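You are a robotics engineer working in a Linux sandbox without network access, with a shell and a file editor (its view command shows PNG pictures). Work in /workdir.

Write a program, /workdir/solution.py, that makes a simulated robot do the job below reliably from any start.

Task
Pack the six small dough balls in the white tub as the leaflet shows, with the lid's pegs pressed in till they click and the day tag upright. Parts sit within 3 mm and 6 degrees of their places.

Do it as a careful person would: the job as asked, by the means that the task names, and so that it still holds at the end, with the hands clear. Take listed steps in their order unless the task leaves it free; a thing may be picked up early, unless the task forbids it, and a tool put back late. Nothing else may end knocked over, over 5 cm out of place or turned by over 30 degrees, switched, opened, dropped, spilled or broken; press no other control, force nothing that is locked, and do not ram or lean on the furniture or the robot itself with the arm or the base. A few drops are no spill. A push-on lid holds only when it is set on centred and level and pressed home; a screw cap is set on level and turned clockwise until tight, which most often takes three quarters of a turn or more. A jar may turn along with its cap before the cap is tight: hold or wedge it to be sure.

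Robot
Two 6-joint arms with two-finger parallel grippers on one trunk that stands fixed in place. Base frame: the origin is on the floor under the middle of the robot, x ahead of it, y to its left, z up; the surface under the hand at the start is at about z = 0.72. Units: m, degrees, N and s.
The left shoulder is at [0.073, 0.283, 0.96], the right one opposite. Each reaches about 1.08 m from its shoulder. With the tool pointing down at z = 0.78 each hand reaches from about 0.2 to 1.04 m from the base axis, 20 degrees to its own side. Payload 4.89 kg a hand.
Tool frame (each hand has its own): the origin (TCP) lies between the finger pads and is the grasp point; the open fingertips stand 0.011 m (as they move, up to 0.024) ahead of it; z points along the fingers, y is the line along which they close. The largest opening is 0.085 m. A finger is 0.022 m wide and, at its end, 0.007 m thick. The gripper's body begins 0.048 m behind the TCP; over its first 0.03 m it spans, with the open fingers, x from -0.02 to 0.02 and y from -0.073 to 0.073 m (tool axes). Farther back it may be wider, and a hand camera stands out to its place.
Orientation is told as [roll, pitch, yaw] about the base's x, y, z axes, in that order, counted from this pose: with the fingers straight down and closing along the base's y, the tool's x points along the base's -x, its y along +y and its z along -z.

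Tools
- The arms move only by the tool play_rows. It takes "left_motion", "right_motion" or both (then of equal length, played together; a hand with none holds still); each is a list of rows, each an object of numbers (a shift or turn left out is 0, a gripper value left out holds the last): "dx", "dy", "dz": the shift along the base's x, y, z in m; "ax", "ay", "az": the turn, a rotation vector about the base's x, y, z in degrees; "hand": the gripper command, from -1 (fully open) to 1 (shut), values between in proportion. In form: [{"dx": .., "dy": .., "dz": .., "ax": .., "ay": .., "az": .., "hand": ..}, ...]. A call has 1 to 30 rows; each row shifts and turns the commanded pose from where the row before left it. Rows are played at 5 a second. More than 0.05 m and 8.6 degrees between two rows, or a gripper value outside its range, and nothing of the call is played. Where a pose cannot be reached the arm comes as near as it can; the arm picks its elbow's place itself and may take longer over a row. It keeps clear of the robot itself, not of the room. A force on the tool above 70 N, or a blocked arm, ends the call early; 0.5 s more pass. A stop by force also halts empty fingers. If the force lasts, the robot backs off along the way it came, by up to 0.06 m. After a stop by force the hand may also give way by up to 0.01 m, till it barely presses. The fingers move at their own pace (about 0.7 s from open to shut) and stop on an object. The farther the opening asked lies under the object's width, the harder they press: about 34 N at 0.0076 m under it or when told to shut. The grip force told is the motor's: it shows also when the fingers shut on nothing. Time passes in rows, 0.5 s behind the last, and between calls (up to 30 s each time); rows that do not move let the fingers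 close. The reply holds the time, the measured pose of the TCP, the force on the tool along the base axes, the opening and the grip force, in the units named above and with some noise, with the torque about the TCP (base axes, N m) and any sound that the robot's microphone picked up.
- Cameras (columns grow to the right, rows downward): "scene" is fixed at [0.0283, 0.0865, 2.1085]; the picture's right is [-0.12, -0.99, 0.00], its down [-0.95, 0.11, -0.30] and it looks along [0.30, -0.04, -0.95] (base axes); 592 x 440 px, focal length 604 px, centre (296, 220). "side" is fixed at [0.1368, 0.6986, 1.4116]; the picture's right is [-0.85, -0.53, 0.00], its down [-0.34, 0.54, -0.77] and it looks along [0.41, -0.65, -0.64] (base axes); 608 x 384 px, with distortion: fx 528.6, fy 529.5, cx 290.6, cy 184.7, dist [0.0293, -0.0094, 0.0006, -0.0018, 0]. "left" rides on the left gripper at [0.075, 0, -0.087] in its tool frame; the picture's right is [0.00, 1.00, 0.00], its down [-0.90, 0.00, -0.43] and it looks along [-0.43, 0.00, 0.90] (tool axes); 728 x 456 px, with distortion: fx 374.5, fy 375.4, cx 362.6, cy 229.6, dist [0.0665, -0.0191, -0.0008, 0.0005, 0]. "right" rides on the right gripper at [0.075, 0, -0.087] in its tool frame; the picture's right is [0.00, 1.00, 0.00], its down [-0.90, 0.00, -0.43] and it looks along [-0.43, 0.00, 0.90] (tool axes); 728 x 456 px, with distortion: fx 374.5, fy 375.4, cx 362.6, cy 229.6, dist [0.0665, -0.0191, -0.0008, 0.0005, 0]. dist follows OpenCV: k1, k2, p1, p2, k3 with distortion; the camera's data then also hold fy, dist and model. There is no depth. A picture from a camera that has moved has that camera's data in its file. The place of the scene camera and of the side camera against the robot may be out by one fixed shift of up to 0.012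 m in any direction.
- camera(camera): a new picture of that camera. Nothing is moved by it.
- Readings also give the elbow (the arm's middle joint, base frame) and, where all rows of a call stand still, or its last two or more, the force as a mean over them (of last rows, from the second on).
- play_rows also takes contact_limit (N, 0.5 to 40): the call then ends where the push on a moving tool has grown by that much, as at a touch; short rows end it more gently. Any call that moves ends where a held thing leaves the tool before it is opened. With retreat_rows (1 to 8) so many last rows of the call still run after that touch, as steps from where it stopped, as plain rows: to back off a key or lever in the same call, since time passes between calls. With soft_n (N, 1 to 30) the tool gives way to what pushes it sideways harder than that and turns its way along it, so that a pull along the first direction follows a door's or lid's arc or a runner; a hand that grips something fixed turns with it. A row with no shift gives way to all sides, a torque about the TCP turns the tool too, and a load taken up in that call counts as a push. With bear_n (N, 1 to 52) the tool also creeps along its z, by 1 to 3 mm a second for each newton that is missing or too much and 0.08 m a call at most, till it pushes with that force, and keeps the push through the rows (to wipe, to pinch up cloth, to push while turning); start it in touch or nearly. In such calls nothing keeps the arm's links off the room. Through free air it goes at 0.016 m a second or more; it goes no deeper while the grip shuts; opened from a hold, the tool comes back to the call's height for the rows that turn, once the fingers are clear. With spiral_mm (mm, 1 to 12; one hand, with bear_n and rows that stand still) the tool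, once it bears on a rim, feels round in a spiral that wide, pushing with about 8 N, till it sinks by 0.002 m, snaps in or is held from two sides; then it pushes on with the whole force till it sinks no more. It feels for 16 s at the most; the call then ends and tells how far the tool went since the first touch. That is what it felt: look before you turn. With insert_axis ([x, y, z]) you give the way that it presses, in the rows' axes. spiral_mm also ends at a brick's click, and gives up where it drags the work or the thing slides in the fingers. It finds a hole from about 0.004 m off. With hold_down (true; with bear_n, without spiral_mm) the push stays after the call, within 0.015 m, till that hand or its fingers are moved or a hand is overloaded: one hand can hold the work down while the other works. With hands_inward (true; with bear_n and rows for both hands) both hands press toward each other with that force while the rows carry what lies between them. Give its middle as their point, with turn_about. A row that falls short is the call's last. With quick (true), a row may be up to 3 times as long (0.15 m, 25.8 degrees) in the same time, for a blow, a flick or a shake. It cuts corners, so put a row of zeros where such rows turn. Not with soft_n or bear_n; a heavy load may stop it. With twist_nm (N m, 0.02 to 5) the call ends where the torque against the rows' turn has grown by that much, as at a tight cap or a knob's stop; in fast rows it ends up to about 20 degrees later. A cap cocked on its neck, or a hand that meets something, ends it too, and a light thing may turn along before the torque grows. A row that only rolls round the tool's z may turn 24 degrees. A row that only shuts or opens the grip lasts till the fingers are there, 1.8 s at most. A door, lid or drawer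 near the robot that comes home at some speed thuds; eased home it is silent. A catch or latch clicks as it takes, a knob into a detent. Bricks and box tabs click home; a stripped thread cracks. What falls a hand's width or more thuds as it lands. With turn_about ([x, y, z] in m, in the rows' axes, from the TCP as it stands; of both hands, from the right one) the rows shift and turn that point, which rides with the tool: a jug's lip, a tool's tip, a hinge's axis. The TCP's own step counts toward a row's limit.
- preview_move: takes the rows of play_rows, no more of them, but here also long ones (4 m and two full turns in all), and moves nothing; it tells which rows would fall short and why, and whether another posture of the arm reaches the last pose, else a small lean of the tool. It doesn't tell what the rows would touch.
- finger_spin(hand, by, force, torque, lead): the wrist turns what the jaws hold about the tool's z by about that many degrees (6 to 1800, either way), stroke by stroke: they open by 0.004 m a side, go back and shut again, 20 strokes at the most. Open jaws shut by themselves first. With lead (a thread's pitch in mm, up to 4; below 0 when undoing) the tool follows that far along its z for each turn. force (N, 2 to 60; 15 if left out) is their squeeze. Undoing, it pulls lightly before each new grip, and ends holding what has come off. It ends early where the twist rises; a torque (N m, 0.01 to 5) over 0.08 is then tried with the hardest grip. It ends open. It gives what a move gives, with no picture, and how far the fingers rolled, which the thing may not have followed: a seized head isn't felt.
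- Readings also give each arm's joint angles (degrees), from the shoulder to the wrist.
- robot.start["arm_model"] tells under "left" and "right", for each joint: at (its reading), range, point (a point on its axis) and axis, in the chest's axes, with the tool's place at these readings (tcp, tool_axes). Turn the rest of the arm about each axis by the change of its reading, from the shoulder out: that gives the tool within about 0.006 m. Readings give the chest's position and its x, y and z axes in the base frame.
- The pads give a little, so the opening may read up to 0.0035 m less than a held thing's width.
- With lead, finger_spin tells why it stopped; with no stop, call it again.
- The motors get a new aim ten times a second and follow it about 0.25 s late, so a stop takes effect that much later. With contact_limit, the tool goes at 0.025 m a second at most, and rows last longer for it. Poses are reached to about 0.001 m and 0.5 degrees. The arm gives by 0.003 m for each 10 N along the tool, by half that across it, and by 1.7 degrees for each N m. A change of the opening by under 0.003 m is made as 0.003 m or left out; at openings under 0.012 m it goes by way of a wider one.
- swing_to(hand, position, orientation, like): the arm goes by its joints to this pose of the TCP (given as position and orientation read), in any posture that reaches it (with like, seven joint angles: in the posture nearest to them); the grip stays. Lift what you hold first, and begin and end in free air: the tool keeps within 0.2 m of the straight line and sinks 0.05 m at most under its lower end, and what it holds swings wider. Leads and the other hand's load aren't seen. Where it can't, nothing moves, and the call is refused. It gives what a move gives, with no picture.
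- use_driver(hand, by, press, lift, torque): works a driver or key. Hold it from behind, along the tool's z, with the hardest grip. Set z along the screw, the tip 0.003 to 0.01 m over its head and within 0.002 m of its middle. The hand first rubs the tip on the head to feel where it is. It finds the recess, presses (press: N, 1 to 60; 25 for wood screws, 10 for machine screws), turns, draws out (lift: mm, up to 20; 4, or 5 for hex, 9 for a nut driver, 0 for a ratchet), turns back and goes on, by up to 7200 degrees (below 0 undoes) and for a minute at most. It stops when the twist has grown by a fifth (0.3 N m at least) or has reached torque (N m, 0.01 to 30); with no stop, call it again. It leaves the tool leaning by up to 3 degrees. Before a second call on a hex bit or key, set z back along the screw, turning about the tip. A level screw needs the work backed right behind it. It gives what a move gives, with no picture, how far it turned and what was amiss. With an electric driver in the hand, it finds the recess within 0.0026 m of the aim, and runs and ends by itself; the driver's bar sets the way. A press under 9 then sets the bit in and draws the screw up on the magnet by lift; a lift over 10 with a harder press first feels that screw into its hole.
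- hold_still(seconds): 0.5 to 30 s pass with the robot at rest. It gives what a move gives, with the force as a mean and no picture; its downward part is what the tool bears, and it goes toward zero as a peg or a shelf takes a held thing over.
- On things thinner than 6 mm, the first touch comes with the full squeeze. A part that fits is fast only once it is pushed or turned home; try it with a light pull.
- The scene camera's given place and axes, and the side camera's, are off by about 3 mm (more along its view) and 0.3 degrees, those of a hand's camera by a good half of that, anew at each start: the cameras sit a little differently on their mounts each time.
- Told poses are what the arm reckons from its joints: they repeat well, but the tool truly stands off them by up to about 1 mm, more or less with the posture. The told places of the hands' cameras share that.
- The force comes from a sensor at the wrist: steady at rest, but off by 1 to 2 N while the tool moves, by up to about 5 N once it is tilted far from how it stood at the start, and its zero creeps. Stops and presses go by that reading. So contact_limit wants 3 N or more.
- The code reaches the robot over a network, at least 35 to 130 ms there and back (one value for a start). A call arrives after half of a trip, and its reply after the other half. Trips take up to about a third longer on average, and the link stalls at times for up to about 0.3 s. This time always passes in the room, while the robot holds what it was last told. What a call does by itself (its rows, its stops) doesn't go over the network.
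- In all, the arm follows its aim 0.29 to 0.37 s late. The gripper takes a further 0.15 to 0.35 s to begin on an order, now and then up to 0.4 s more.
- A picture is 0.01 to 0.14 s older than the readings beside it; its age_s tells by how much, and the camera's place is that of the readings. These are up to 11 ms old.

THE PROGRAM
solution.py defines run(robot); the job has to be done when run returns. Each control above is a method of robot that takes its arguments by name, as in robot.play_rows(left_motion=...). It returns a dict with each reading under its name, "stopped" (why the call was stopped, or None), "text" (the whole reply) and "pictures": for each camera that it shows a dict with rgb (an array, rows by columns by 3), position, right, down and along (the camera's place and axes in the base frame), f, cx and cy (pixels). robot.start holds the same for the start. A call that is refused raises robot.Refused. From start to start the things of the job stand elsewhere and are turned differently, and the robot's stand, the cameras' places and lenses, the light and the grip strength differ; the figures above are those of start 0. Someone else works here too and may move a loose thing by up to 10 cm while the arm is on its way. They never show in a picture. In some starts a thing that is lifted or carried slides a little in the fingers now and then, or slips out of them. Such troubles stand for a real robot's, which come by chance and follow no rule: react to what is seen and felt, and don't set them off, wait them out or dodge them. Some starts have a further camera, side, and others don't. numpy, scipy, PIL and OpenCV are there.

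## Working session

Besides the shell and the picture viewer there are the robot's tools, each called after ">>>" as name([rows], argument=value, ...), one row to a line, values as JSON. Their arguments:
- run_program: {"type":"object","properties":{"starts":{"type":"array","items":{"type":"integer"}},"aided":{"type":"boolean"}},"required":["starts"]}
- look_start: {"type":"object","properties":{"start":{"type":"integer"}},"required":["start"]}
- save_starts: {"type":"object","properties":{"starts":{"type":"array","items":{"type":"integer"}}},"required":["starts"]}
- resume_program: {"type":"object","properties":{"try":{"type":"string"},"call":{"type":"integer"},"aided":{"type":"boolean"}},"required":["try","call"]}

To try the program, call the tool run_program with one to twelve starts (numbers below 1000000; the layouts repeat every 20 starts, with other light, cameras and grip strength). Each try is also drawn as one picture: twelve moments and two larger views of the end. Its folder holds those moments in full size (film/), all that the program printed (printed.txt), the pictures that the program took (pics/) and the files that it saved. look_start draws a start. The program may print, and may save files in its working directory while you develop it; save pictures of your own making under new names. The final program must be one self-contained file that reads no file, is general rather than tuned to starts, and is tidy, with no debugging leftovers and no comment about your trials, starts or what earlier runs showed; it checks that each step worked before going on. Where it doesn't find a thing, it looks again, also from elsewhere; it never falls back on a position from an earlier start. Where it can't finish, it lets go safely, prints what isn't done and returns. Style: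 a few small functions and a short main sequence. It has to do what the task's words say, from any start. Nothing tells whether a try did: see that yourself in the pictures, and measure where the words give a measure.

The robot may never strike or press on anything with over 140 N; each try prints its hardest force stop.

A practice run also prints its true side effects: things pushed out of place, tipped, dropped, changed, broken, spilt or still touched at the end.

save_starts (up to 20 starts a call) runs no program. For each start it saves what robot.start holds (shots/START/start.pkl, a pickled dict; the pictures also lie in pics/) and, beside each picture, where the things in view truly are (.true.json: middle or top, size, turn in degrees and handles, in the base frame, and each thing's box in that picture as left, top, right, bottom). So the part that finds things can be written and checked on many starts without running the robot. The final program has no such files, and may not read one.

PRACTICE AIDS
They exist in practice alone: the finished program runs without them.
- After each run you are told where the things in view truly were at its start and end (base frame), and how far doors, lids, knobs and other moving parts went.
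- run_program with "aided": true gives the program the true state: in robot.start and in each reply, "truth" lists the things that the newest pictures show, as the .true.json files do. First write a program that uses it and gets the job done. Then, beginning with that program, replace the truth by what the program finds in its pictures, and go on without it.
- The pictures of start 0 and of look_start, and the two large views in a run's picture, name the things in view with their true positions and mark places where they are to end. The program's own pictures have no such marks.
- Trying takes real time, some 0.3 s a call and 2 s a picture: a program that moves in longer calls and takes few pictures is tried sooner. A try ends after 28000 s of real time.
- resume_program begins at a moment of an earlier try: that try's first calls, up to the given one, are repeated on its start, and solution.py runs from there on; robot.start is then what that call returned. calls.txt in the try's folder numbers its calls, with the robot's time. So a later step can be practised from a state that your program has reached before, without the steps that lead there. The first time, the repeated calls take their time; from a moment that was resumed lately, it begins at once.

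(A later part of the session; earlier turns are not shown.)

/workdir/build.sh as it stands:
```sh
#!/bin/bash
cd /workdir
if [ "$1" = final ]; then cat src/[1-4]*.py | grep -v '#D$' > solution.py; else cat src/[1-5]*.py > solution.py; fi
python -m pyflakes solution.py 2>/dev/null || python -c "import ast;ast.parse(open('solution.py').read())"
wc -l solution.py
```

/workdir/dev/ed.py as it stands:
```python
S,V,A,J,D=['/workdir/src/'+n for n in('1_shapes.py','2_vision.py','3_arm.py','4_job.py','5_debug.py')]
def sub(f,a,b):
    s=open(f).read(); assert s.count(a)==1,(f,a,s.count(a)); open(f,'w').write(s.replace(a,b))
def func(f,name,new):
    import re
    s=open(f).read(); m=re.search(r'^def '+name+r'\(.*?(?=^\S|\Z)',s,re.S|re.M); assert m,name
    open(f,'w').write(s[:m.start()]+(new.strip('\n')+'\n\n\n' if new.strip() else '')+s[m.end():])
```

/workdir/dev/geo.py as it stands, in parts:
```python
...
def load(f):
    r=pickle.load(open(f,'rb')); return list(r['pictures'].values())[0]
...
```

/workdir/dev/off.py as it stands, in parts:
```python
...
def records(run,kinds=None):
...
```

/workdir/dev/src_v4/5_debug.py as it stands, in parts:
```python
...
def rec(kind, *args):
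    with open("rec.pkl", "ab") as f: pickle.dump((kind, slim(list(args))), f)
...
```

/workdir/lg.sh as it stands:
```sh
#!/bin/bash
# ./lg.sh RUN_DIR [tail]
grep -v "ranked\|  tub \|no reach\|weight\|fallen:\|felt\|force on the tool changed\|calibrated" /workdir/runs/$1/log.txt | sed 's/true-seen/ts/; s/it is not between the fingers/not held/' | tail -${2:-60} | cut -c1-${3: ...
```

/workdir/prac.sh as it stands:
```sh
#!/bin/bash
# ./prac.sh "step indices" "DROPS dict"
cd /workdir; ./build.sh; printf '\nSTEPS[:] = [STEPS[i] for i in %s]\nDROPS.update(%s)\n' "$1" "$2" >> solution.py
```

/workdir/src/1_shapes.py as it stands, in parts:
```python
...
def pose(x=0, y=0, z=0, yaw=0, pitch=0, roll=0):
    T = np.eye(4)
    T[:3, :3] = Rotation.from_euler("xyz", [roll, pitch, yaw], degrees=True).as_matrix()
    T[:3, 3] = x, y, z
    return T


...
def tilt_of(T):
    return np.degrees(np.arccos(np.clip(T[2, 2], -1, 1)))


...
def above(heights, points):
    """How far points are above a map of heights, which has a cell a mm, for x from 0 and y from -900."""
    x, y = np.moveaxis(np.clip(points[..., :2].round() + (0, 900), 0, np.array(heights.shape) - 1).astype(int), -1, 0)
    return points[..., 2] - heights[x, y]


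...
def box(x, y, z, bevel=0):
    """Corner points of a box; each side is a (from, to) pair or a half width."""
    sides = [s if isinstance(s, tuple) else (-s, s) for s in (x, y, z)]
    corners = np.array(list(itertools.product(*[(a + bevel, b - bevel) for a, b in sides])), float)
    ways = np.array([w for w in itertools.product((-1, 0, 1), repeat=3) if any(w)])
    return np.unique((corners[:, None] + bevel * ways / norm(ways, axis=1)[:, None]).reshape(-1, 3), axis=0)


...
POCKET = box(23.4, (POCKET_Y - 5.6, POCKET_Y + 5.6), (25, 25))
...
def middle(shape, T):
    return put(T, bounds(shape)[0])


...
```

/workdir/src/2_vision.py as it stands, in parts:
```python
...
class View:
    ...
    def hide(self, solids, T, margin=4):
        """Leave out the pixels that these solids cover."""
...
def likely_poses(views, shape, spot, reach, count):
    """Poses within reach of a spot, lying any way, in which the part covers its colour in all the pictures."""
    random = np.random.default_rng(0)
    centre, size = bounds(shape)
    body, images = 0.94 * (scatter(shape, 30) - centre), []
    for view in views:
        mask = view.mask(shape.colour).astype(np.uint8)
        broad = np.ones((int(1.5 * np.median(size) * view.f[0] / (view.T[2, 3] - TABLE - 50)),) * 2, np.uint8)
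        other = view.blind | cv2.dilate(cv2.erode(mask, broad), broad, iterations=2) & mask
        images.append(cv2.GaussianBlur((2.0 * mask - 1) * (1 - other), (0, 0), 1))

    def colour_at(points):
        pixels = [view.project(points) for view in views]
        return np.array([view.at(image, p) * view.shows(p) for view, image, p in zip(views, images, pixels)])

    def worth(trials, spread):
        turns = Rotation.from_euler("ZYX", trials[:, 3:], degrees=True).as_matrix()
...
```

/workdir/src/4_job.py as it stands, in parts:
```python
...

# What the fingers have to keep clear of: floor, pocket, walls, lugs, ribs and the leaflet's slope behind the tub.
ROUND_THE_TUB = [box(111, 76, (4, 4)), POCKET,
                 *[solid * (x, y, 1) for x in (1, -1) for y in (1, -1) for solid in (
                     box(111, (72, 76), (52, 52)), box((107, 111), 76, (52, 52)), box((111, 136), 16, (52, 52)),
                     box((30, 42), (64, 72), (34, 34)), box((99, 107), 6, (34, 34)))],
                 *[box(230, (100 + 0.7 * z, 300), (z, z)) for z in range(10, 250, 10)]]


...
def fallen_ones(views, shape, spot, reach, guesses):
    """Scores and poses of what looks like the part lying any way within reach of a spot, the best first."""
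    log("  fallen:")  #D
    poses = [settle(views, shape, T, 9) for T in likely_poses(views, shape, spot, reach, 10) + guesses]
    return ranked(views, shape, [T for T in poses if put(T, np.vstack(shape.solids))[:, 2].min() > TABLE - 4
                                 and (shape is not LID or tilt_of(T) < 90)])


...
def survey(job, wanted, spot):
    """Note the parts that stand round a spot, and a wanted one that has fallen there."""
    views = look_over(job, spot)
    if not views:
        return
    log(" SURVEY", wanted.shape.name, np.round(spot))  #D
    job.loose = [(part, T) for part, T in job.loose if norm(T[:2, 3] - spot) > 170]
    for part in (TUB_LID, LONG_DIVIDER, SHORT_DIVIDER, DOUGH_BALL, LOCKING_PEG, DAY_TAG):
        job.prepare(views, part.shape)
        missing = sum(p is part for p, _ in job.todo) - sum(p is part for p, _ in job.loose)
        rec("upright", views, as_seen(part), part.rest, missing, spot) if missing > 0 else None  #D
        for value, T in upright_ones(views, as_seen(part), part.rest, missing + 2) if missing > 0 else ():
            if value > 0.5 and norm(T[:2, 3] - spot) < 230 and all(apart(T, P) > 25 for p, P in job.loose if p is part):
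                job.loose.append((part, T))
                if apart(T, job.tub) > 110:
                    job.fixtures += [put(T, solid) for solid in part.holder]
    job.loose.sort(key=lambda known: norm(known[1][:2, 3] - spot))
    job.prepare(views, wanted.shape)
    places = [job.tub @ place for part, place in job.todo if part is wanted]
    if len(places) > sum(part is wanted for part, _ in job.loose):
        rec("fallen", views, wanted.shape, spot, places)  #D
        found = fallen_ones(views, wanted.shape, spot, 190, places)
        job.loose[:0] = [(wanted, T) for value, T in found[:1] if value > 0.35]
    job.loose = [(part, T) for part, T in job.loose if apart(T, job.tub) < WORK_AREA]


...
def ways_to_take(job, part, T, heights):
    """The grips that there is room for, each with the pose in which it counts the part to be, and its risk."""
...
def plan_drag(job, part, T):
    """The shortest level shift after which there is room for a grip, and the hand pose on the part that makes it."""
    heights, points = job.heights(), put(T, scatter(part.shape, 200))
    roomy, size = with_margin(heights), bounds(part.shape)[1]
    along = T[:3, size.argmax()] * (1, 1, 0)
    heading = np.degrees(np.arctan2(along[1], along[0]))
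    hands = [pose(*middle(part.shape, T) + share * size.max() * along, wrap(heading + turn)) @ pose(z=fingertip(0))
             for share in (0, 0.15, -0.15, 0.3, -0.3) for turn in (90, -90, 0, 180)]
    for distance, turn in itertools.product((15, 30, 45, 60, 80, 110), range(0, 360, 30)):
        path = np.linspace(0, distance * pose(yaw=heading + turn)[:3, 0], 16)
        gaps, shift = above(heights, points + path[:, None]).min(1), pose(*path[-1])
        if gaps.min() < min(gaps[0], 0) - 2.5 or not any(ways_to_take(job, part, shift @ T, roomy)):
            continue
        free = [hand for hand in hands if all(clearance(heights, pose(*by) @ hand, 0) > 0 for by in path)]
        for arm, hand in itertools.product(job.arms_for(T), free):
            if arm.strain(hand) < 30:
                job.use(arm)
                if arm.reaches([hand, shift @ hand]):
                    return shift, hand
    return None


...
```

```bash
cd /workdir; cat > /tmp/e2.py <<'EOF'
exec(open('/workdir/dev/ed.py').read())
sub(J,'''# What the fingers have to keep clear of: floor, pocket, walls, lugs, ribs and the leaflet's slope behind the tub.
ROUND_THE_TUB = [box(111, 76, (4, 4)), POCKET,
''','''# What the fingers have to keep clear of: the leaflet's slope behind the tub, and floor, pocket, walls, lugs and ribs.
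LEAFLET = [box(310, (100 + 0.7 * z, 420), (z, z)) for z in range(10, 250, 10)]
ROUND_THE_TUB = [*LEAFLET, box(111, 76, (4, 4)), POCKET,
''')
sub(J,''' box((99, 107), 6, (34, 34)))],
                 *[box(230, (100 + 0.7 * z, 300), (z, z)) for z in range(10, 250, 10)]]
''',''' box((99, 107), 6, (34, 34)))]]
''')
sub(J,'''        rec("fallen", views, wanted.shape, spot, places)  #D
''','''        for view in views:
            view.hide(LEAFLET[1:], job.tub)
        rec("fallen", views, wanted.shape, spot, places)  #D
''')
sub(J,'''        path = np.linspace(0, distance * pose(yaw=heading + turn)[:3, 0], 16)
        gaps, shift = above(heights, points + path[:, None]).min(1), pose(*path[-1])
        if gaps.min() < min(gaps[0], 0) - 2.5 or not any(ways_to_take(job, part, shift @ T, roomy)):
            continue
''','''        path = np.linspace(0, distance * pose(yaw=heading + turn)[:3, 0], distance // 3)
        blocked, shift = above(heights, points + path[:, None]) < -3, pose(*path[-1])
        if (blocked.any(0) & ~blocked[0]).sum() > 4 or not any(ways_to_take(job, part, shift @ T, roomy)):
            continue
''')
EOF
python /tmp/e2.py; cat > dev/p7.py <<'EOF'
exec(open('/workdir/dev/off.py').read())
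import time
for run in sys.argv[1:]:
    st=[]
    with open(f'runs/{run}/states.pkl','rb') as f: tub=pickle.load(f)['tub']
    n=0
    for k,(views,shape,spot,places) in records(run,['fallen']):
        n+=1
        if n>6: break
        for v in views: v.hide(LEAFLET[1:],tub)
        t0=time.time(); f=fallen_ones(views,shape,spot,190,places)
        ts={tuple(t['centre']):t['tilt'] for v in views for t in v.meta['truth'] if shape.name in t['name']}
        print(run,shape.name,np.round(spot),[f"{m:.2f}{middle(shape,T).round()}{tilt_of(T):.0f}" for m,T in f[:2]],'TRUE',[(np.round(np.array(c)*1000),t) for c,t in ts.items() if t],round(time.time()-t0))
EOF
python dev/p7.py 023_start33 023_start14 022_start7 022_start12 022_start29 2>&1 | sed 's/array//g' | cut -c1-220
```

```text
023_start33 long divider [480. -97.] ['0.46[359. -84. 725.]75', '0.45[359. -84. 726.]75'] TRUE [(([358., -85., 725.]), 79)] 3
023_start33 long divider [ 424. -416.] ['0.00[480. -97. 741.]180'] TRUE [(([358., -85., 725.]), 79)] 0
023_start33 long divider [480   0] ['0.47[358. -84. 727.]73', '0.46[358. -84. 727.]73'] TRUE [(([358., -85., 725.]), 79)] 3
023_start33 long divider [ 480 -300] ['0.18[351. -94. 763.]62', '0.16[351. -95. 767.]62'] TRUE [(([358., -85., 725.]), 79)] 3
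023_start33 long divider [660   0] ['0.00[480. -97. 741.]0'] TRUE [(([358., -85., 725.]), 79)] 0
023_start33 long divider [300   0] ['0.91[359. -85. 726.]75', '0.91[359. -85. 726.]75'] TRUE [(([358., -85., 725.]), 79)] 3
023_start14 long divider [543.   1.] ['0.93[423. -19. 736.]83', '0.92[423. -19. 736.]83'] TRUE [(([424., -18., 734.]), 90)] 3
023_start14 long divider [ 522. -305.] ['0.26[431. -93. 734.]90', '0.14[ 419. -104.  771.]110'] TRUE [(([424., -18., 734.]), 90)] 3
023_start14 long divider [401. -25.] ['0.95[423. -19. 734.]86', '0.95[423. -19. 734.]86'] TRUE [(([424., -18., 734.]), 90)] 3
023_start14 short divider [520. -34.] ['0.88[481. -26. 782.]41', '0.87[481. -26. 782.]41'] TRUE [(([366., -11., 743.]), 8), (([481., -26., 782.]), 41)] 3
023_start14 short divider [496. -44.] ['0.94[481. -26. 781.]41', '0.93[481. -26. 781.]41'] TRUE [(([366., -11., 743.]), 8), (([481., -26., 782.]), 41)] 3
023_start14 short divider [355. -23.] ['0.79[368. -11. 744.]15', '0.73[368. -11. 745.]15'] TRUE [(([366., -11., 743.]), 8), (([481., -26., 782.]), 41)] 3
022_start7 long divider [ 616. -147.] ['0.00[ 615. -146.  741.]0'] TRUE [(([ 488., -138.,  722.]), 90)] 0
022_start7 long divider [ 597. -451.] ['0.00[ 615. -146.  741.]180'] TRUE [(([ 488., -138.,  722.]), 90)] 0
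022_start7 long divider [ 478. -133.] ['0.96[ 489. -137.  722.]90', '0.95[ 489. -137.  722.]90'] TRUE [(([ 488., -138.,  722.]), 90)] 4
022_start12 long divider [492.  -6.] ['0.94[381.  -5. 733.]52', '0.94[381.  -5. 733.]52'] TRUE [(([381.,  -4., 732.]), 53)] 3
022_start12 long divider [380.  11.] ['0.94[381.  -5. 732.]53', '0.94[381.  -5. 732.]53'] TRUE [(([381.,  -4., 732.]), 53)] 4
022_start29 long divider [ 455. -130.] ['0.94[ 340. -134.  731.]54', '0.93[ 340. -134.  731.]54'] TRUE [(([ 340., -134.,  732.]), 54)] 3
022_start29 long divider [ 443. -314.] ['0.98[ 339. -133.  732.]54', '0.98[ 339. -133.  732.]54'] TRUE [(([ 340., -134.,  732.]), 54)] 3
```

```bash
cd /workdir; ./prac.sh "(0,1,2,3,4,5,6,9)" '{"dough ball":(1,1),"lid":(1,1),"seed":1}'
```

```text
1455 solution.py
```

>>> run_program(starts=[3,15,17,18], aided=true)

```text
start 3: the program ran to its end; ended at 494 s after 314 calls; force stops 0; side effects: none; picture: runs/024_start3/film.png
truly, at the start (base frame, m): white dough tub middle [0.567, 0.01, 0.746], turned -95.0 degrees; long divider middle [0.416, 0.064, 0.743], turned -89.0 degrees; short divider middle [0.38, 0.063, 0.743], turned -89.0 degrees; short divider middle [0.344, 0.063, 0.743], turned -89.0 degrees; small dough ball middle [0.452, 0.345, 0.741], turned 79.0 degrees; small dough ball middle [0.437, 0.267, 0.741], turned 129.0 degrees; small dough ball middle [0.53, 0.33, 0.741], turned 179.0 degrees; small dough ball middle [0.515, 0.252, 0.741], turned -131.0 degrees; small dough ball middle [0.609, 0.315, 0.741], turned -81.0 degrees; small dough ball middle [0.594, 0.237, 0.741], turned -31.0 degrees; blue tub lid middle [0.544, -0.241, 0.736], turned -5.0 degrees; yellow day tag middle [0.359, -0.28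, 0.748], turned -76.0 degrees; red locking peg middle [0.336, -0.186, 0.741], turned 104.0 degrees; red locking peg middle [0.346, -0.228, 0.741], turned 104.0 degrees; oiled steel tray middle [0.523, 0.291, 0.724], turned -101.0 degrees; brown takeaway box lid flap middle [0.59, -0.387, 0.721], turned to 0.0 degrees (shut 90.0, open 0.0)
truly, at the end (base frame, m): white dough tub middle [0.564, 0.01, 0.746], turned -95.0 degrees; long divider middle [0.573, 0.009, 0.741], turned -95.0 degrees; short divider middle [0.57, -0.027, 0.741], turned 175.0 degrees; short divider middle [0.576, 0.045, 0.741], turned 175.0 degrees; small dough ball middle [0.452, 0.345, 0.741], turned 79.0 degrees; small dough ball middle [0.539, 0.09, 0.741], turned -82.0 degrees; small dough ball middle [0.53, 0.33, 0.741], turned 179.0 degrees; small dough ball middle [0.603, -0.066, 0.741], turned 179.0 degrees; small dough ball middle [0.609, 0.315, 0.741], turned -81.0 degrees; small dough ball middle [0.594, 0.237, 0.741], turned -31.0 degrees; blue tub lid middle [0.544, -0.241, 0.736], turned -5.0 degrees; yellow day tag middle [0.359, -0.28, 0.748], turned -76.0 degrees; red locking peg middle [0.336, -0.186, 0.741], turned 104.0 degrees; red locking peg middle [0.346, -0.228, 0.741], turned 104.0 degrees; brown takeaway box left back ear middle [0.467, -0.589, 0.721], turned to 0.0 degrees (shut 90.0, open 0.0); brown takeaway box left side middle [0.467, -0.697, 0.721], turned to 0.0 degrees (shut 90.0, open 0.0)
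truly, parts that move: brown takeaway box lid flap turns from 90 (shut) to 0 (open) degrees: 0 at the start, 0 to 0 on the way, 0 at the end; brown takeaway box left back ear turns from 90 (shut) to 0 (open) degrees: 0 at the start, 0 to 0 on the way, 0 at the end; brown takeaway box left side turns from 90 (shut) to 0 (open) degrees: 0 at the start, 0 to 0 on the way, 0 at the end
dough ball: it is not between the fingers; looking again
Stopped: the dough ball doesn't get to its place. Not in place: dough ball, dough ball, dough ball, lid

start 15: the program ran to its end; ended at 1163 s after 754 calls; force stops 0; side effects: none; picture: runs/024_start15/film.png
truly, at the start (base frame, m): white dough tub middle [0.521, 0.04, 0.746], turned -91.0 degrees; long divider middle [0.39, 0.052, 0.743], turned -98.0 degrees; short divider middle [0.354, 0.057, 0.743], turned -98.0 degrees; short divider middle [0.318, 0.062, 0.743], turned -98.0 degrees; small dough ball middle [0.37, 0.355, 0.741], turned 93.0 degrees; small dough ball middle [0.375, 0.275, 0.741], turned 143.0 degrees; small dough ball middle [0.45, 0.36, 0.741], turned -167.0 degrees; small dough ball middle [0.454, 0.28, 0.741], turned -117.0 degrees; small dough ball middle [0.529, 0.365, 0.741], turned -67.0 degrees; small dough ball middle [0.534, 0.285, 0.741], turned -17.0 degrees; blue tub lid middle [0.481, -0.204, 0.736], turned -6.0 degrees; yellow day tag middle [0.279, -0.258, 0.748], turned -98.0 degrees; red locking peg middle [0.292, -0.162, 0.741], turned 82.0 degrees; red locking peg middle [0.286, -0.205, 0.741], turned 82.0 degrees; brown takeaway box lid flap middle [0.54, -0.387, 0.721], turned to 0.0 degrees (shut 90.0, open 0.0); leaflet middle [0.748, 0.116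, 0.841], turned -90.0 degrees
truly, at the end (base frame, m): white dough tub middle [0.52, 0.037, 0.746], turned -91.0 degrees; long divider middle [0.529, 0.038, 0.741], turned -91.0 degrees; short divider middle [0.528, 0.001, 0.741], turned 179.0 degrees; short divider middle [0.529, 0.074, 0.741], turned 179.0 degrees; small dough ball middle [0.375, 0.356, 0.741], turned 93.0 degrees; small dough ball middle [0.564, -0.035, 0.747], turned -75.0 degrees; small dough ball middle [0.486, 0.333, 0.741], turned 173.0 degrees; small dough ball middle [0.48, 0.282, 0.741], turned -119.0 degrees; small dough ball middle [0.535, 0.365, 0.741], turned -67.0 degrees; small dough ball middle [0.539, 0.285, 0.741], turned -17.0 degrees; blue tub lid middle [0.482, -0.202, 0.736], turned -6.0 degrees; yellow day tag middle [0.279, -0.258, 0.748], turned -98.0 degrees; red locking peg middle [0.292, -0.162, 0.741], turned 82.0 degrees; red locking peg middle [0.286, -0.205, 0.741], turned 82.0 degrees; brown takeaway box lid flap middle [0.54, -0.387, 0.721], turned to 0.0 degrees (shut 90.0, open 0.0); peg holder middle [0.285, -0.217, 0.729], turned -98.0 degrees
truly, parts that move: brown takeaway box lid flap turns from 90 (shut) to 0 (open) degrees: 0 at the start, 0 to 0 on the way, 0 at the end; brown takeaway box left lid wing turns from 90 (shut) to 0 (open) degrees: 0 at the start, 0 to 0 on the way, 0 at the end; brown takeaway box lid turns from 90 (shut) to 0 (open) degrees: 0 at the start, 0 to 0 on the way, 0 at the end
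dough ball: it is not between the fingers; looking again
dough ball: it is not between the fingers; looking again
dough ball: the left arm was stopped on its way; looking again
dough ball: the other hand can't get at it; looking again
dough ball: the hands can't meet; looking again
dough ball: the hands can't meet; looking again
dough ball: something is in the fingers' way; looking again
dough ball: something is in the fingers' way; looking again
Stopped: the dough ball doesn't get to its place. Not in place: dough ball, dough ball, dough ball, dough ball, lid

start 17: the program ran to its end; ended at 3038 s after 1980 calls; force stops 0; side effects: db ball1 broken; picture: runs/024_start17/film.png
truly, at the start (base frame, m): white dough tub middle [0.534, 0.04, 0.746], turned -89.0 degrees; long divider middle [0.373, 0.041, 0.743], turned -82.0 degrees; short divider middle [0.338, 0.036, 0.743], turned -82.0 degrees; short divider middle [0.302, 0.03, 0.743], turned -82.0 degrees; small dough ball middle [0.352, 0.421, 0.741], turned 66.0 degrees; small dough ball middle [0.32, 0.348, 0.741], turned 116.0 degrees; small dough ball middle [0.426, 0.389, 0.741], turned 166.0 degrees; small dough ball middle [0.394, 0.316, 0.741], turned -144.0 degrees; small dough ball middle [0.499, 0.357, 0.741], turned -94.0 degrees; small dough ball middle [0.467, 0.284, 0.741], turned -44.0 degrees; blue tub lid middle [0.495, -0.19, 0.736], turned 0.0 degrees; yellow day tag middle [0.307, -0.219, 0.748], turned -81.0 degrees; red locking peg middle [0.292, -0.123, 0.741], turned 99.0 degrees; red locking peg middle [0.298, -0.166, 0.741], turned 99.0 degrees; leaflet middle [0.787, 0.013, 0.841], turned -85.0 degrees; rice dough plug middle [0.625, 0.695, 0.737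], turned 90.0 degrees
truly, at the end (base frame, m): white dough tub middle [0.533, 0.038, 0.746], turned -89.0 degrees; long divider middle [0.543, 0.038, 0.741], turned -89.0 degrees; short divider middle [0.542, 0.075, 0.741], turned -180.0 degrees; short divider middle [0.543, 0.002, 0.741], turned -179.0 degrees; small dough ball middle [0.52, 0.025, 0.757], turned 23.0 degrees; small dough ball middle [0.496, 0.047, 0.739], turned 126.0 degrees; small dough ball middle [0.579, 0.037, 0.741], turned -54.0 degrees; small dough ball middle [0.494, 0.061, 0.775], turned -37.0 degrees; small dough ball middle [0.506, -0.035, 0.741], turned -152.0 degrees; small dough ball middle [0.58, -0.033, 0.741], turned -89.0 degrees; blue tub lid middle [0.495, -0.19, 0.736], turned 0.0 degrees; yellow day tag middle [0.307, -0.219, 0.748], turned -81.0 degrees; red locking peg middle [0.292, -0.123, 0.741], turned 99.0 degrees; red locking peg middle [0.298, -0.166, 0.741], turned 99.0 degrees; brown takeaway box left side middle [0.417, -0.647, 0.721], turned to 0.0 degrees (shut 90.0, open 0.0); brown takeaway box left back ear middle [0.417, -0.539, 0.721], turned to 0.0 degrees (shut 90.0, open 0.0)
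truly, parts that move: brown takeaway box left side turns from 90 (shut) to 0 (open) degrees: 0 at the start, 0 to 0 on the way, 0 at the end; brown takeaway box left back ear turns from 90 (shut) to 0 (open) degrees: 0 at the start, 0 to 0 on the way, 0 at the end; brown takeaway box lid flap turns from 90 (shut) to 0 (open) degrees: 0 at the start, 0 to 0 on the way, 0 at the end; brown takeaway box lid turns from 90 (shut) to 0 (open) degrees: 0 at the start, 0 to 0 on the way, 0 at the end
dough ball: it is not between the fingers; looking again
dough ball: it is not between the fingers; looking again
dough ball: it is not between the fingers; looking again
dough ball: the left arm was stopped on its way; looking again
dough ball: the right arm was stopped on its way; looking again
dough ball: the left arm was stopped on its way; looking again
dough ball: the left arm was stopped on its way; looking again
dough ball: the left arm was stopped on its way; looking again
dough ball: it is not between the fingers; looking again
dough ball: the left arm was stopped on its way; looking again
dough ball: it doesn't go in; looking again
dough ball: it doesn't go in; looking again
dough ball: it doesn't go in; looking again
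dough ball: it doesn't go in; looking again
dough ball: it doesn't go in; looking again
dough ball: it doesn't go in; looking again
dough ball: it doesn't go in; looking again
dough ball: it is not between the fingers; looking again
dough ball: it is not between the fingers; looking again
dough ball: the right arm was stopped on its way; looking again
dough ball: it doesn't go in; looking again
dough ball: it doesn't go in; looking again
Stopped: the dough ball doesn't get to its place. Not in place: dough ball, lid

start 18: the program ran to its end; ended at 988 s after 661 calls; force stops 0; side effects: none; picture: runs/024_start18/film.png
truly, at the start (base frame, m): white dough tub middle [0.666, -0.089, 0.746], turned -90.0 degrees; long divider middle [0.516, -0.129, 0.743], turned -95.0 degrees; short divider middle [0.48, -0.125, 0.743], turned -95.0 degrees; short divider middle [0.444, -0.122, 0.743], turned -95.0 degrees; small dough ball middle [0.568, 0.274, 0.741], turned 62.0 degrees; small dough ball middle [0.53, 0.203, 0.741], turned 112.0 degrees; small dough ball middle [0.638, 0.236, 0.741], turned 162.0 degrees; small dough ball middle [0.6, 0.165, 0.741], turned -148.0 degrees; small dough ball middle [0.709, 0.198, 0.741], turned -98.0 degrees; small dough ball middle [0.671, 0.128, 0.741], turned -48.0 degrees; blue tub lid middle [0.669, -0.341, 0.736], turned 5.0 degrees; yellow day tag middle [0.448, -0.357, 0.748], turned -90.0 degrees; red locking peg middle [0.447, -0.26, 0.741], turned 90.0 degrees; red locking peg middle [0.447, -0.303, 0.741], turned 90.0 degrees; oiled steel tray middle [0.619, 0.201, 0.724], turned -118.0 degrees; peg holder middle [0.448, -0.315, 0.729], turned -90.0 degrees
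truly, at the end (base frame, m): white dough tub middle [0.663, -0.092, 0.746], turned -90.0 degrees; long divider middle [0.672, -0.091, 0.741], turned -90.0 degrees; short divider middle [0.672, -0.128, 0.741], turned 180.0 degrees; short divider middle [0.672, -0.056, 0.741], turned 180.0 degrees; small dough ball middle [0.709, -0.092, 0.741], turned 3.0 degrees; small dough ball middle [0.636, -0.164, 0.741], turned 84.0 degrees; small dough ball middle [0.61, 0.082, 0.739], turned -68.0 degrees; small dough ball middle [0.609, 0.132, 0.743], turned -164.0 degrees; small dough ball middle [0.777, 0.087, 0.737], turned -41.0 degrees; small dough ball middle [0.71, -0.164, 0.741], turned -79.0 degrees; blue tub lid middle [0.669, -0.341, 0.736], turned 5.0 degrees; yellow day tag middle [0.448, -0.357, 0.748], turned -90.0 degrees; red locking peg middle [0.447, -0.26, 0.741], turned 90.0 degrees; red locking peg middle [0.447, -0.303, 0.741], turned 90.0 degrees; brown takeaway box left lid wing middle [0.578, -0.582, 0.721], turned to 0.0 degrees (shut 90.0, open 0.0); brown takeaway box left back ear middle [0.567, -0.689, 0.721], turned to 0.0 degrees (shut 90.0, open 0.0)
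truly, parts that move: brown takeaway box left lid wing turns from 90 (shut) to 0 (open) degrees: 0 at the start, 0 to 0 on the way, 0 at the end; brown takeaway box left back ear turns from 90 (shut) to 0 (open) degrees: 0 at the start, 0 to 0 on the way, 0 at the end
dough ball: it is not between the fingers; looking again
dough ball: it is not between the fingers; looking again
dough ball: the right arm was stopped on its way; looking again
dough ball: it is not between the fingers; looking again
dough ball: it is not between the fingers; looking again
dough ball: the right arm was stopped on its way; looking again
dough ball: it is not between the fingers; looking again
Stopped: the dough ball doesn't get to its place. Not in place: dough ball, lid
```

```bash
cd /workdir; for s in 3 15; do echo "== $s"; ./lg.sh 024_start$s 900 170 | sed -n '/PRACTICE/,$p' | grep -v "last look\|coax \|options" | head -62; done
```

```text
== 3
PRACTICE DROP dough ball 7 [72 37 106 45 0 0]
FAILED not held [603 -66 826 -50 0 0] 297.1 | since grasp 9.0 s 440 mm
 SURVEY dough ball [603. -66.]
  side up 6 727.0
  inspect dough ball [537 89.3 760.5 -0.1 -5.1 -177.5] FREE 0.97 | ts [ 0.5 -0.1 -2.6] tilt 180
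NOROOM [537 89 761 0 -5 -177]
  side up 0 723.3
  inspect dough ball [515.8 252 724 0 0 0] level 0.83 | ts [-0.8  0.   0. ] tilt 0
  gripped 45 46.4 3.4 [-0.3 -0.9  3.8]
    depth [ 0.1 -0.4  0.4] False
  side up 0 724.7
  inspect dough ball [602.9 -66.6 724 -94.8 0 0] level 0.96 | ts [0.1 0.6 0. ] tilt 0
  SITS? [ 0.6 -0.1  0. ] 0.0
STEP dough ball 386.9
  side up 180 727.2
  inspect dough ball [538.6 90.1 759.5 -0.1 0 180] FREE 0.94 | ts [ 0.4 -0.1 -1.5] tilt 180
NOROOM [539 90 759 0 0 180]
  side up 180 727.2
  inspect dough ball [538.6 90.3 759.5 0.1 0 180] FREE 0.94 | ts [ 0.4 -0.3 -1.5] tilt 180
NOROOM [539 90 759 0 0 180]
  side up 180 727.0
  inspect dough ball [538.8 90.3 759.2 0.6 0 180] FREE 0.93 | ts [ 0.2 -0.3 -1.2] tilt 180
NOROOM [539 90 759 1 0 180]
  side up 180 726.9
  inspect dough ball [538.8 90.1 759.1 1.2 0 180] FREE 0.95 | ts [ 0.2 -0.1 -1.1] tilt 180
NOROOM [539 90 759 1 0 180]
  side up 180 727.1
  inspect dough ball [538.7 90.3 759.3 1.1 0 180] FREE 0.95 | ts [ 0.3 -0.3 -1.3] tilt 180
NOROOM [539 90 759 1 0 180]
  side up 174 727.1
  inspect dough ball [537 89.5 758.9 1.3 -5.5 -177.8] FREE 0.95 | ts [ 0.3 -0.2 -1. ] tilt 180
NOROOM [537 90 759 1 -5 -178]
  side up 180 727.0
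  inspect dough ball [538.8 90.2 759.2 1.3 0 180] FREE 0.93 | ts [ 0.2 -0.2 -1.2] tilt 180
NOROOM [539 90 759 1 0 180]
  side up 175 727.1
  inspect dough ball [537.5 89.3 759.2 1.3 -3.9 -176.9] FREE 0.98 | ts [ 0.3 -0.3 -1.3] tilt 180
NOROOM [538 89 759 1 -4 -177]
  side up 180 727.0
  inspect dough ball [538.6 90.1 759.3 0.9 0 180] FREE 0.92 | ts [ 0.4 -0.1 -1.3] tilt 180
NOROOM [539 90 759 1 0 180]
  side up 180 726.7
  inspect dough ball [539.1 90.4 758.9 0.9 0 180] FREE 0.95 | ts [-0.1 -0.4 -0.9] tilt 180
NOROOM [539 90 759 1 0 180]
  side up 174 727.1
  inspect dough ball [537.2 89.6 758.9 0.8 -5.1 -177.6] FREE 0.96 | ts [ 0.3 -0.3 -1. ] tilt 180
NOROOM [537 90 759 1 -5 -178]
  side up 180 726.9
  inspect dough ball [538.8 90.4 759.2 0.8 0 180] FREE 0.96 | ts [ 0.2 -0.4 -1.2] tilt 180
NOROOM [539 90 759 1 0 180]
  side up 175 726.9
  inspect dough ball [537.2 89.4 758.8 0.7 -4.8 -177.5] FREE 0.95 | ts [ 0.4 -0.2 -0.9] tilt 180
NOROOM [537 89 759 1 -5 -178]
  side up 180 727.1
  inspect dough ball [538.6 90.3 759.3 0.9 0 180] FREE 0.94 | ts [ 0.4 -0.3 -1.3] tilt 180
NOROOM [539 90 759 1 0 180]
  side up 180 727.0
  inspect dough ball [538.9 90.4 759.2 0.9 0 180] FREE 0.95 | ts [ 0.1 -0.4 -1.2] tilt 180
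== 15
PRACTICE DROP dough ball 10 [72 37 105 45 0 0]
FAILED not held [565 -34 825 -46 0 0] 321.3 | since grasp 9.3 s 431 mm
 SURVEY dough ball [565. -34.]
  side up 151 727.4
  inspect dough ball [579.6 -37.9 759.8 11.6 25.6 166.1] FREE 1.0 | ts [ 0.6  0.3 -0.9] tilt 144
  SITS? [8.8 9.  3.9] 151.1
    ! left row 3 (left hand): the held thing left the tool; the comman [] [564.9 -35.2 761.8 -46.3 0 0.3] [0.1 0.  0.6] 51.9
  side up 152 730.4
  inspect dough ball [571.9 -31.3 760.1 -0.3 24.4 166.1] FREE 0.92 | ts [-0.1  0.4 -1.1] tilt 144
  SITS? [1.  0.1 4.1] 152.1
  gripped 45 44.9 5.4 [-1.1  0.2  3. ]
    ! left row 4 (left hand): the held thing left the tool; the comman [] [565.7 -35.3 780.8 44 0.2 -0.4] [-0.1  0.2 -0.1] 43.3
FAILED not held [566 -35 781 44 0 0] 415.4 | since grasp 1.9 s 19 mm
 SURVEY dough ball [566. -35.]
  side up 5 727.2
  inspect dough ball [558.4 -44.6 761.5 6.7 -1 -175.3] FREE 0.98 | ts [ 0.5  1.2 -3.5] tilt 180
  SITS? [ 8.8 -6.5  3.5] 175.2
    ! left row 3 (left hand): the held thing left the tool; the comman [] [564.6 -33.9 765.4 43.6 0.1 0.6] [-0.2  0.1  0.3] 46.0
    ! left row 3 (left hand): the held thing left the tool; the comman [] [564.5 -33.9 765.7 43.6 0.1 0.6] [-0.1  0.1  0.4] 46.8
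  side up 180 726.5
  inspect dough ball [564.2 -34.5 758.8 -9.1 0 180] FREE 0.95 | ts [-0.2  0.5 -0.8] tilt 180
  SITS? [ 0.1 -0.9  0.8] 180.0
  gripped 45 45.2 4.9 [-0.7  0.3  2.7]
    ! left row 22 (left hand): the arm was blocked; the commanded pose [] [477 12.8 881.5 3.1 -20.5 -84.1] [ 3.9 -0.8 -1.8] 45.2
FAILED the left arm was stopped on its way [477 13 882 3 -20 -84] 513.3 | since grasp 10.3 s 180 mm
 SURVEY dough ball [477.  13.]
  side up 180 726.9
  inspect dough ball [563.6 -35.2 759.2 -82.5 0 180] FREE 0.94 | ts [ 0.4  0.2 -1.2] tilt 180
  SITS? [ 0.7 -0.9  1.2] 180.0
  gripped 45 45.2 5.4 [-0.3  0.3  2. ]
  in hand 2.8 [-1.2 -0.   2.1] 0.9 0.46 | true in hand [0.5 0.3 0.3] tilt 91
    ! right row 18 (right hand): the arm was blocked; the commanded pos ['right hand out of reach, approached as far as the arm can: row 18 (row 18: joint 4 at its end (1
FAILED the other hand can't get at it [471 18 881 -1 -38 -88] 595.6 | since grasp 27.5 s 187 mm
    ! right  ['right hand out of reach, approached as far as the arm can: row 17 (row 17: joint 4 at its end (1 is '] [454.8 -269.8 1016.5 56.5 55.3 -114.2] [-1.6 -0.1  0
    ! right  ['right hand out of reach, approached as far as the arm can: row 1 (row 1: joint 4 at its end (1 is at'] [453.4 -270.1 1023.5 56.6 55.3 -114.1] [-1.1 -0.6  0
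    ! right  ['right hand out of reach, approached as far as the arm can: row 1 (row 1: joint 4 at its end (1 is at'] [453.5 -272.9 1022.4 55.8 54.6 -114.4] [-1.3 -0.1  0
    ! right  ['right hand out of reach, approached as far as the arm can: row 1 (row 1: joint 4 at its end (1 is at'] [452 -273.4 1026.3 55.8 54.6 -114.4] [-1.2 -0.8  0.8
    ! right  ['right hand out of reach, approached as far as the arm can: row 1 (row 1: joint 4 at its end (1 is at'] [451.8 -275.9 1025.3 54.8 54.6 -114.4] [-1.   0.   0
 SURVEY dough ball [471.  18.]
    ! right  ['right hand out of reach, approached as far as the arm can: row 1 (row 1: joint 4 at its end (1 is at'] [450.4 -276.8 1029.4 54.2 54.3 -115.1] [-1.4 -0.4  0
    ! right  ['right hand out of reach, approached as far as the arm can: row 1 (row 1: joint 4 at its end (1 is at'] [450.3 -279.1 1028.2 54.1 53.8 -114.5] [-1.7 -0.2  0
  side up 180 726.7
  inspect dough ball [564.7 -37.6 759 -76.5 0 180] FREE 0.95 | ts [ 0.3  0.6 -1. ] tilt 180
  SITS? [2.2 0.1 1. ] 180.0
    ! right  ['right hand out of reach, approached as far as the arm can: row 1 (row 1: joint 4 at its end (1 is at'] [448.7 -280.2 1031.4 54 53.8 -114.6] [-1.5 -0.6  0.5
    ! right  ['right hand out of reach, approached as far as the arm can: row 1 (row 1: joint 4 at its end (1 is at'] [449 -282.5 1031.2 53.4 53.4 -114.1] [-1.7  0.   1. 
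    ! right  ['right hand out of reach, approached as far as the arm can: row 1 (row 1: joint 4 at its end (1 is at'] [448.1 -283.4 1034.8 52.9 53.1 -114.8] [-1.6 -0.1  0
    ! right  ['right hand out of reach, approached as far as the arm can: row 1 (row 1: joint 4 at its end (1 is at'] [447.1 -285.3 1033.9 52.4 53.1 -114.8] [-1.4  0.   1
  side up 3 726.5
  inspect dough ball [564.2 -36.1 760.7 -91.1 1.2 -176.9] FREE 0.88 | ts [-0.1  0.8 -2.7] tilt 180
  SITS? [0.3 0.8 2.7] 176.7
    ! right  ['right hand out of reach, approached as far as the arm can: row 1 (row 1: joint 4 at its end (1 is at'] [446 -286 1040.2 51.8 52.8 -115.5] [-1.   0.   0.5] 
    ! right  ['right hand out of reach, approached as far as the arm can: row 1 (row 1: joint 4 at its end (1 is at'] [445.9 -288.2 1039.7 51.7 52.4 -115] [-1.3 -0.4  1. 
  gripped 45 45.6 5.3 [0.  0.1 0.7]
FAILED the hands can't meet [471 18 879 -1 30 -92] 749.2 | since grasp 33.7 s 196 mm
    ! right  ['right hand out of reach, approached as far as the arm can: row 1 (row 1: the arm would meet the robo'] [445.9 -288 1039.8 51.7 52.4 -115] [-1.8 -0.3  1.4] 
    ! right  ['right hand out of reach, approached as far as the arm can: row 1 (row 1: joint 4 at its end (1 is at'] [444.8 -288.7 1041.1 51.7 52.4 -115] [-1.5  0.1  1.1
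    ! right  ['right hand out of reach, approached as far as the arm can: row 1 (row 1: joint 4 at its end (1 is at'] [444.8 -288.7 1041 51.7 52.4 -115] [-1.4  0.   1.1] 
    ! left  ["left hand out of reach, approached as far as the arm can: row 1 (row 1: the arm can't take that pose"] [472.3 17.6 879.4 -1.1 29.4 -90.9] [ 4.6 -0.9 -2.1] 4
    ! right  ['right hand out of reach, approached as far as the arm can: row 1 (row 1: joint 4 at its end (1 is at'] [443.8 -289.6 1042 51.7 52.4 -115] [-1.5  0.   0.9] 
    ! right  ['right hand out of reach, approached as far as the arm can: row 1 (row 1: joint 4 at its end (1 is at'] [443.8 -289.6 1041.9 51.7 52.4 -115] [-1.5  0.1  1.1
    ! right  ['right hand out of reach, approached as far as the arm can: row 1 (row 1: joint 4 at its end (1 is at'] [443.3 -290.2 1047.7 51.2 52.1 -115.7] [-1.5 -0.4  0
```

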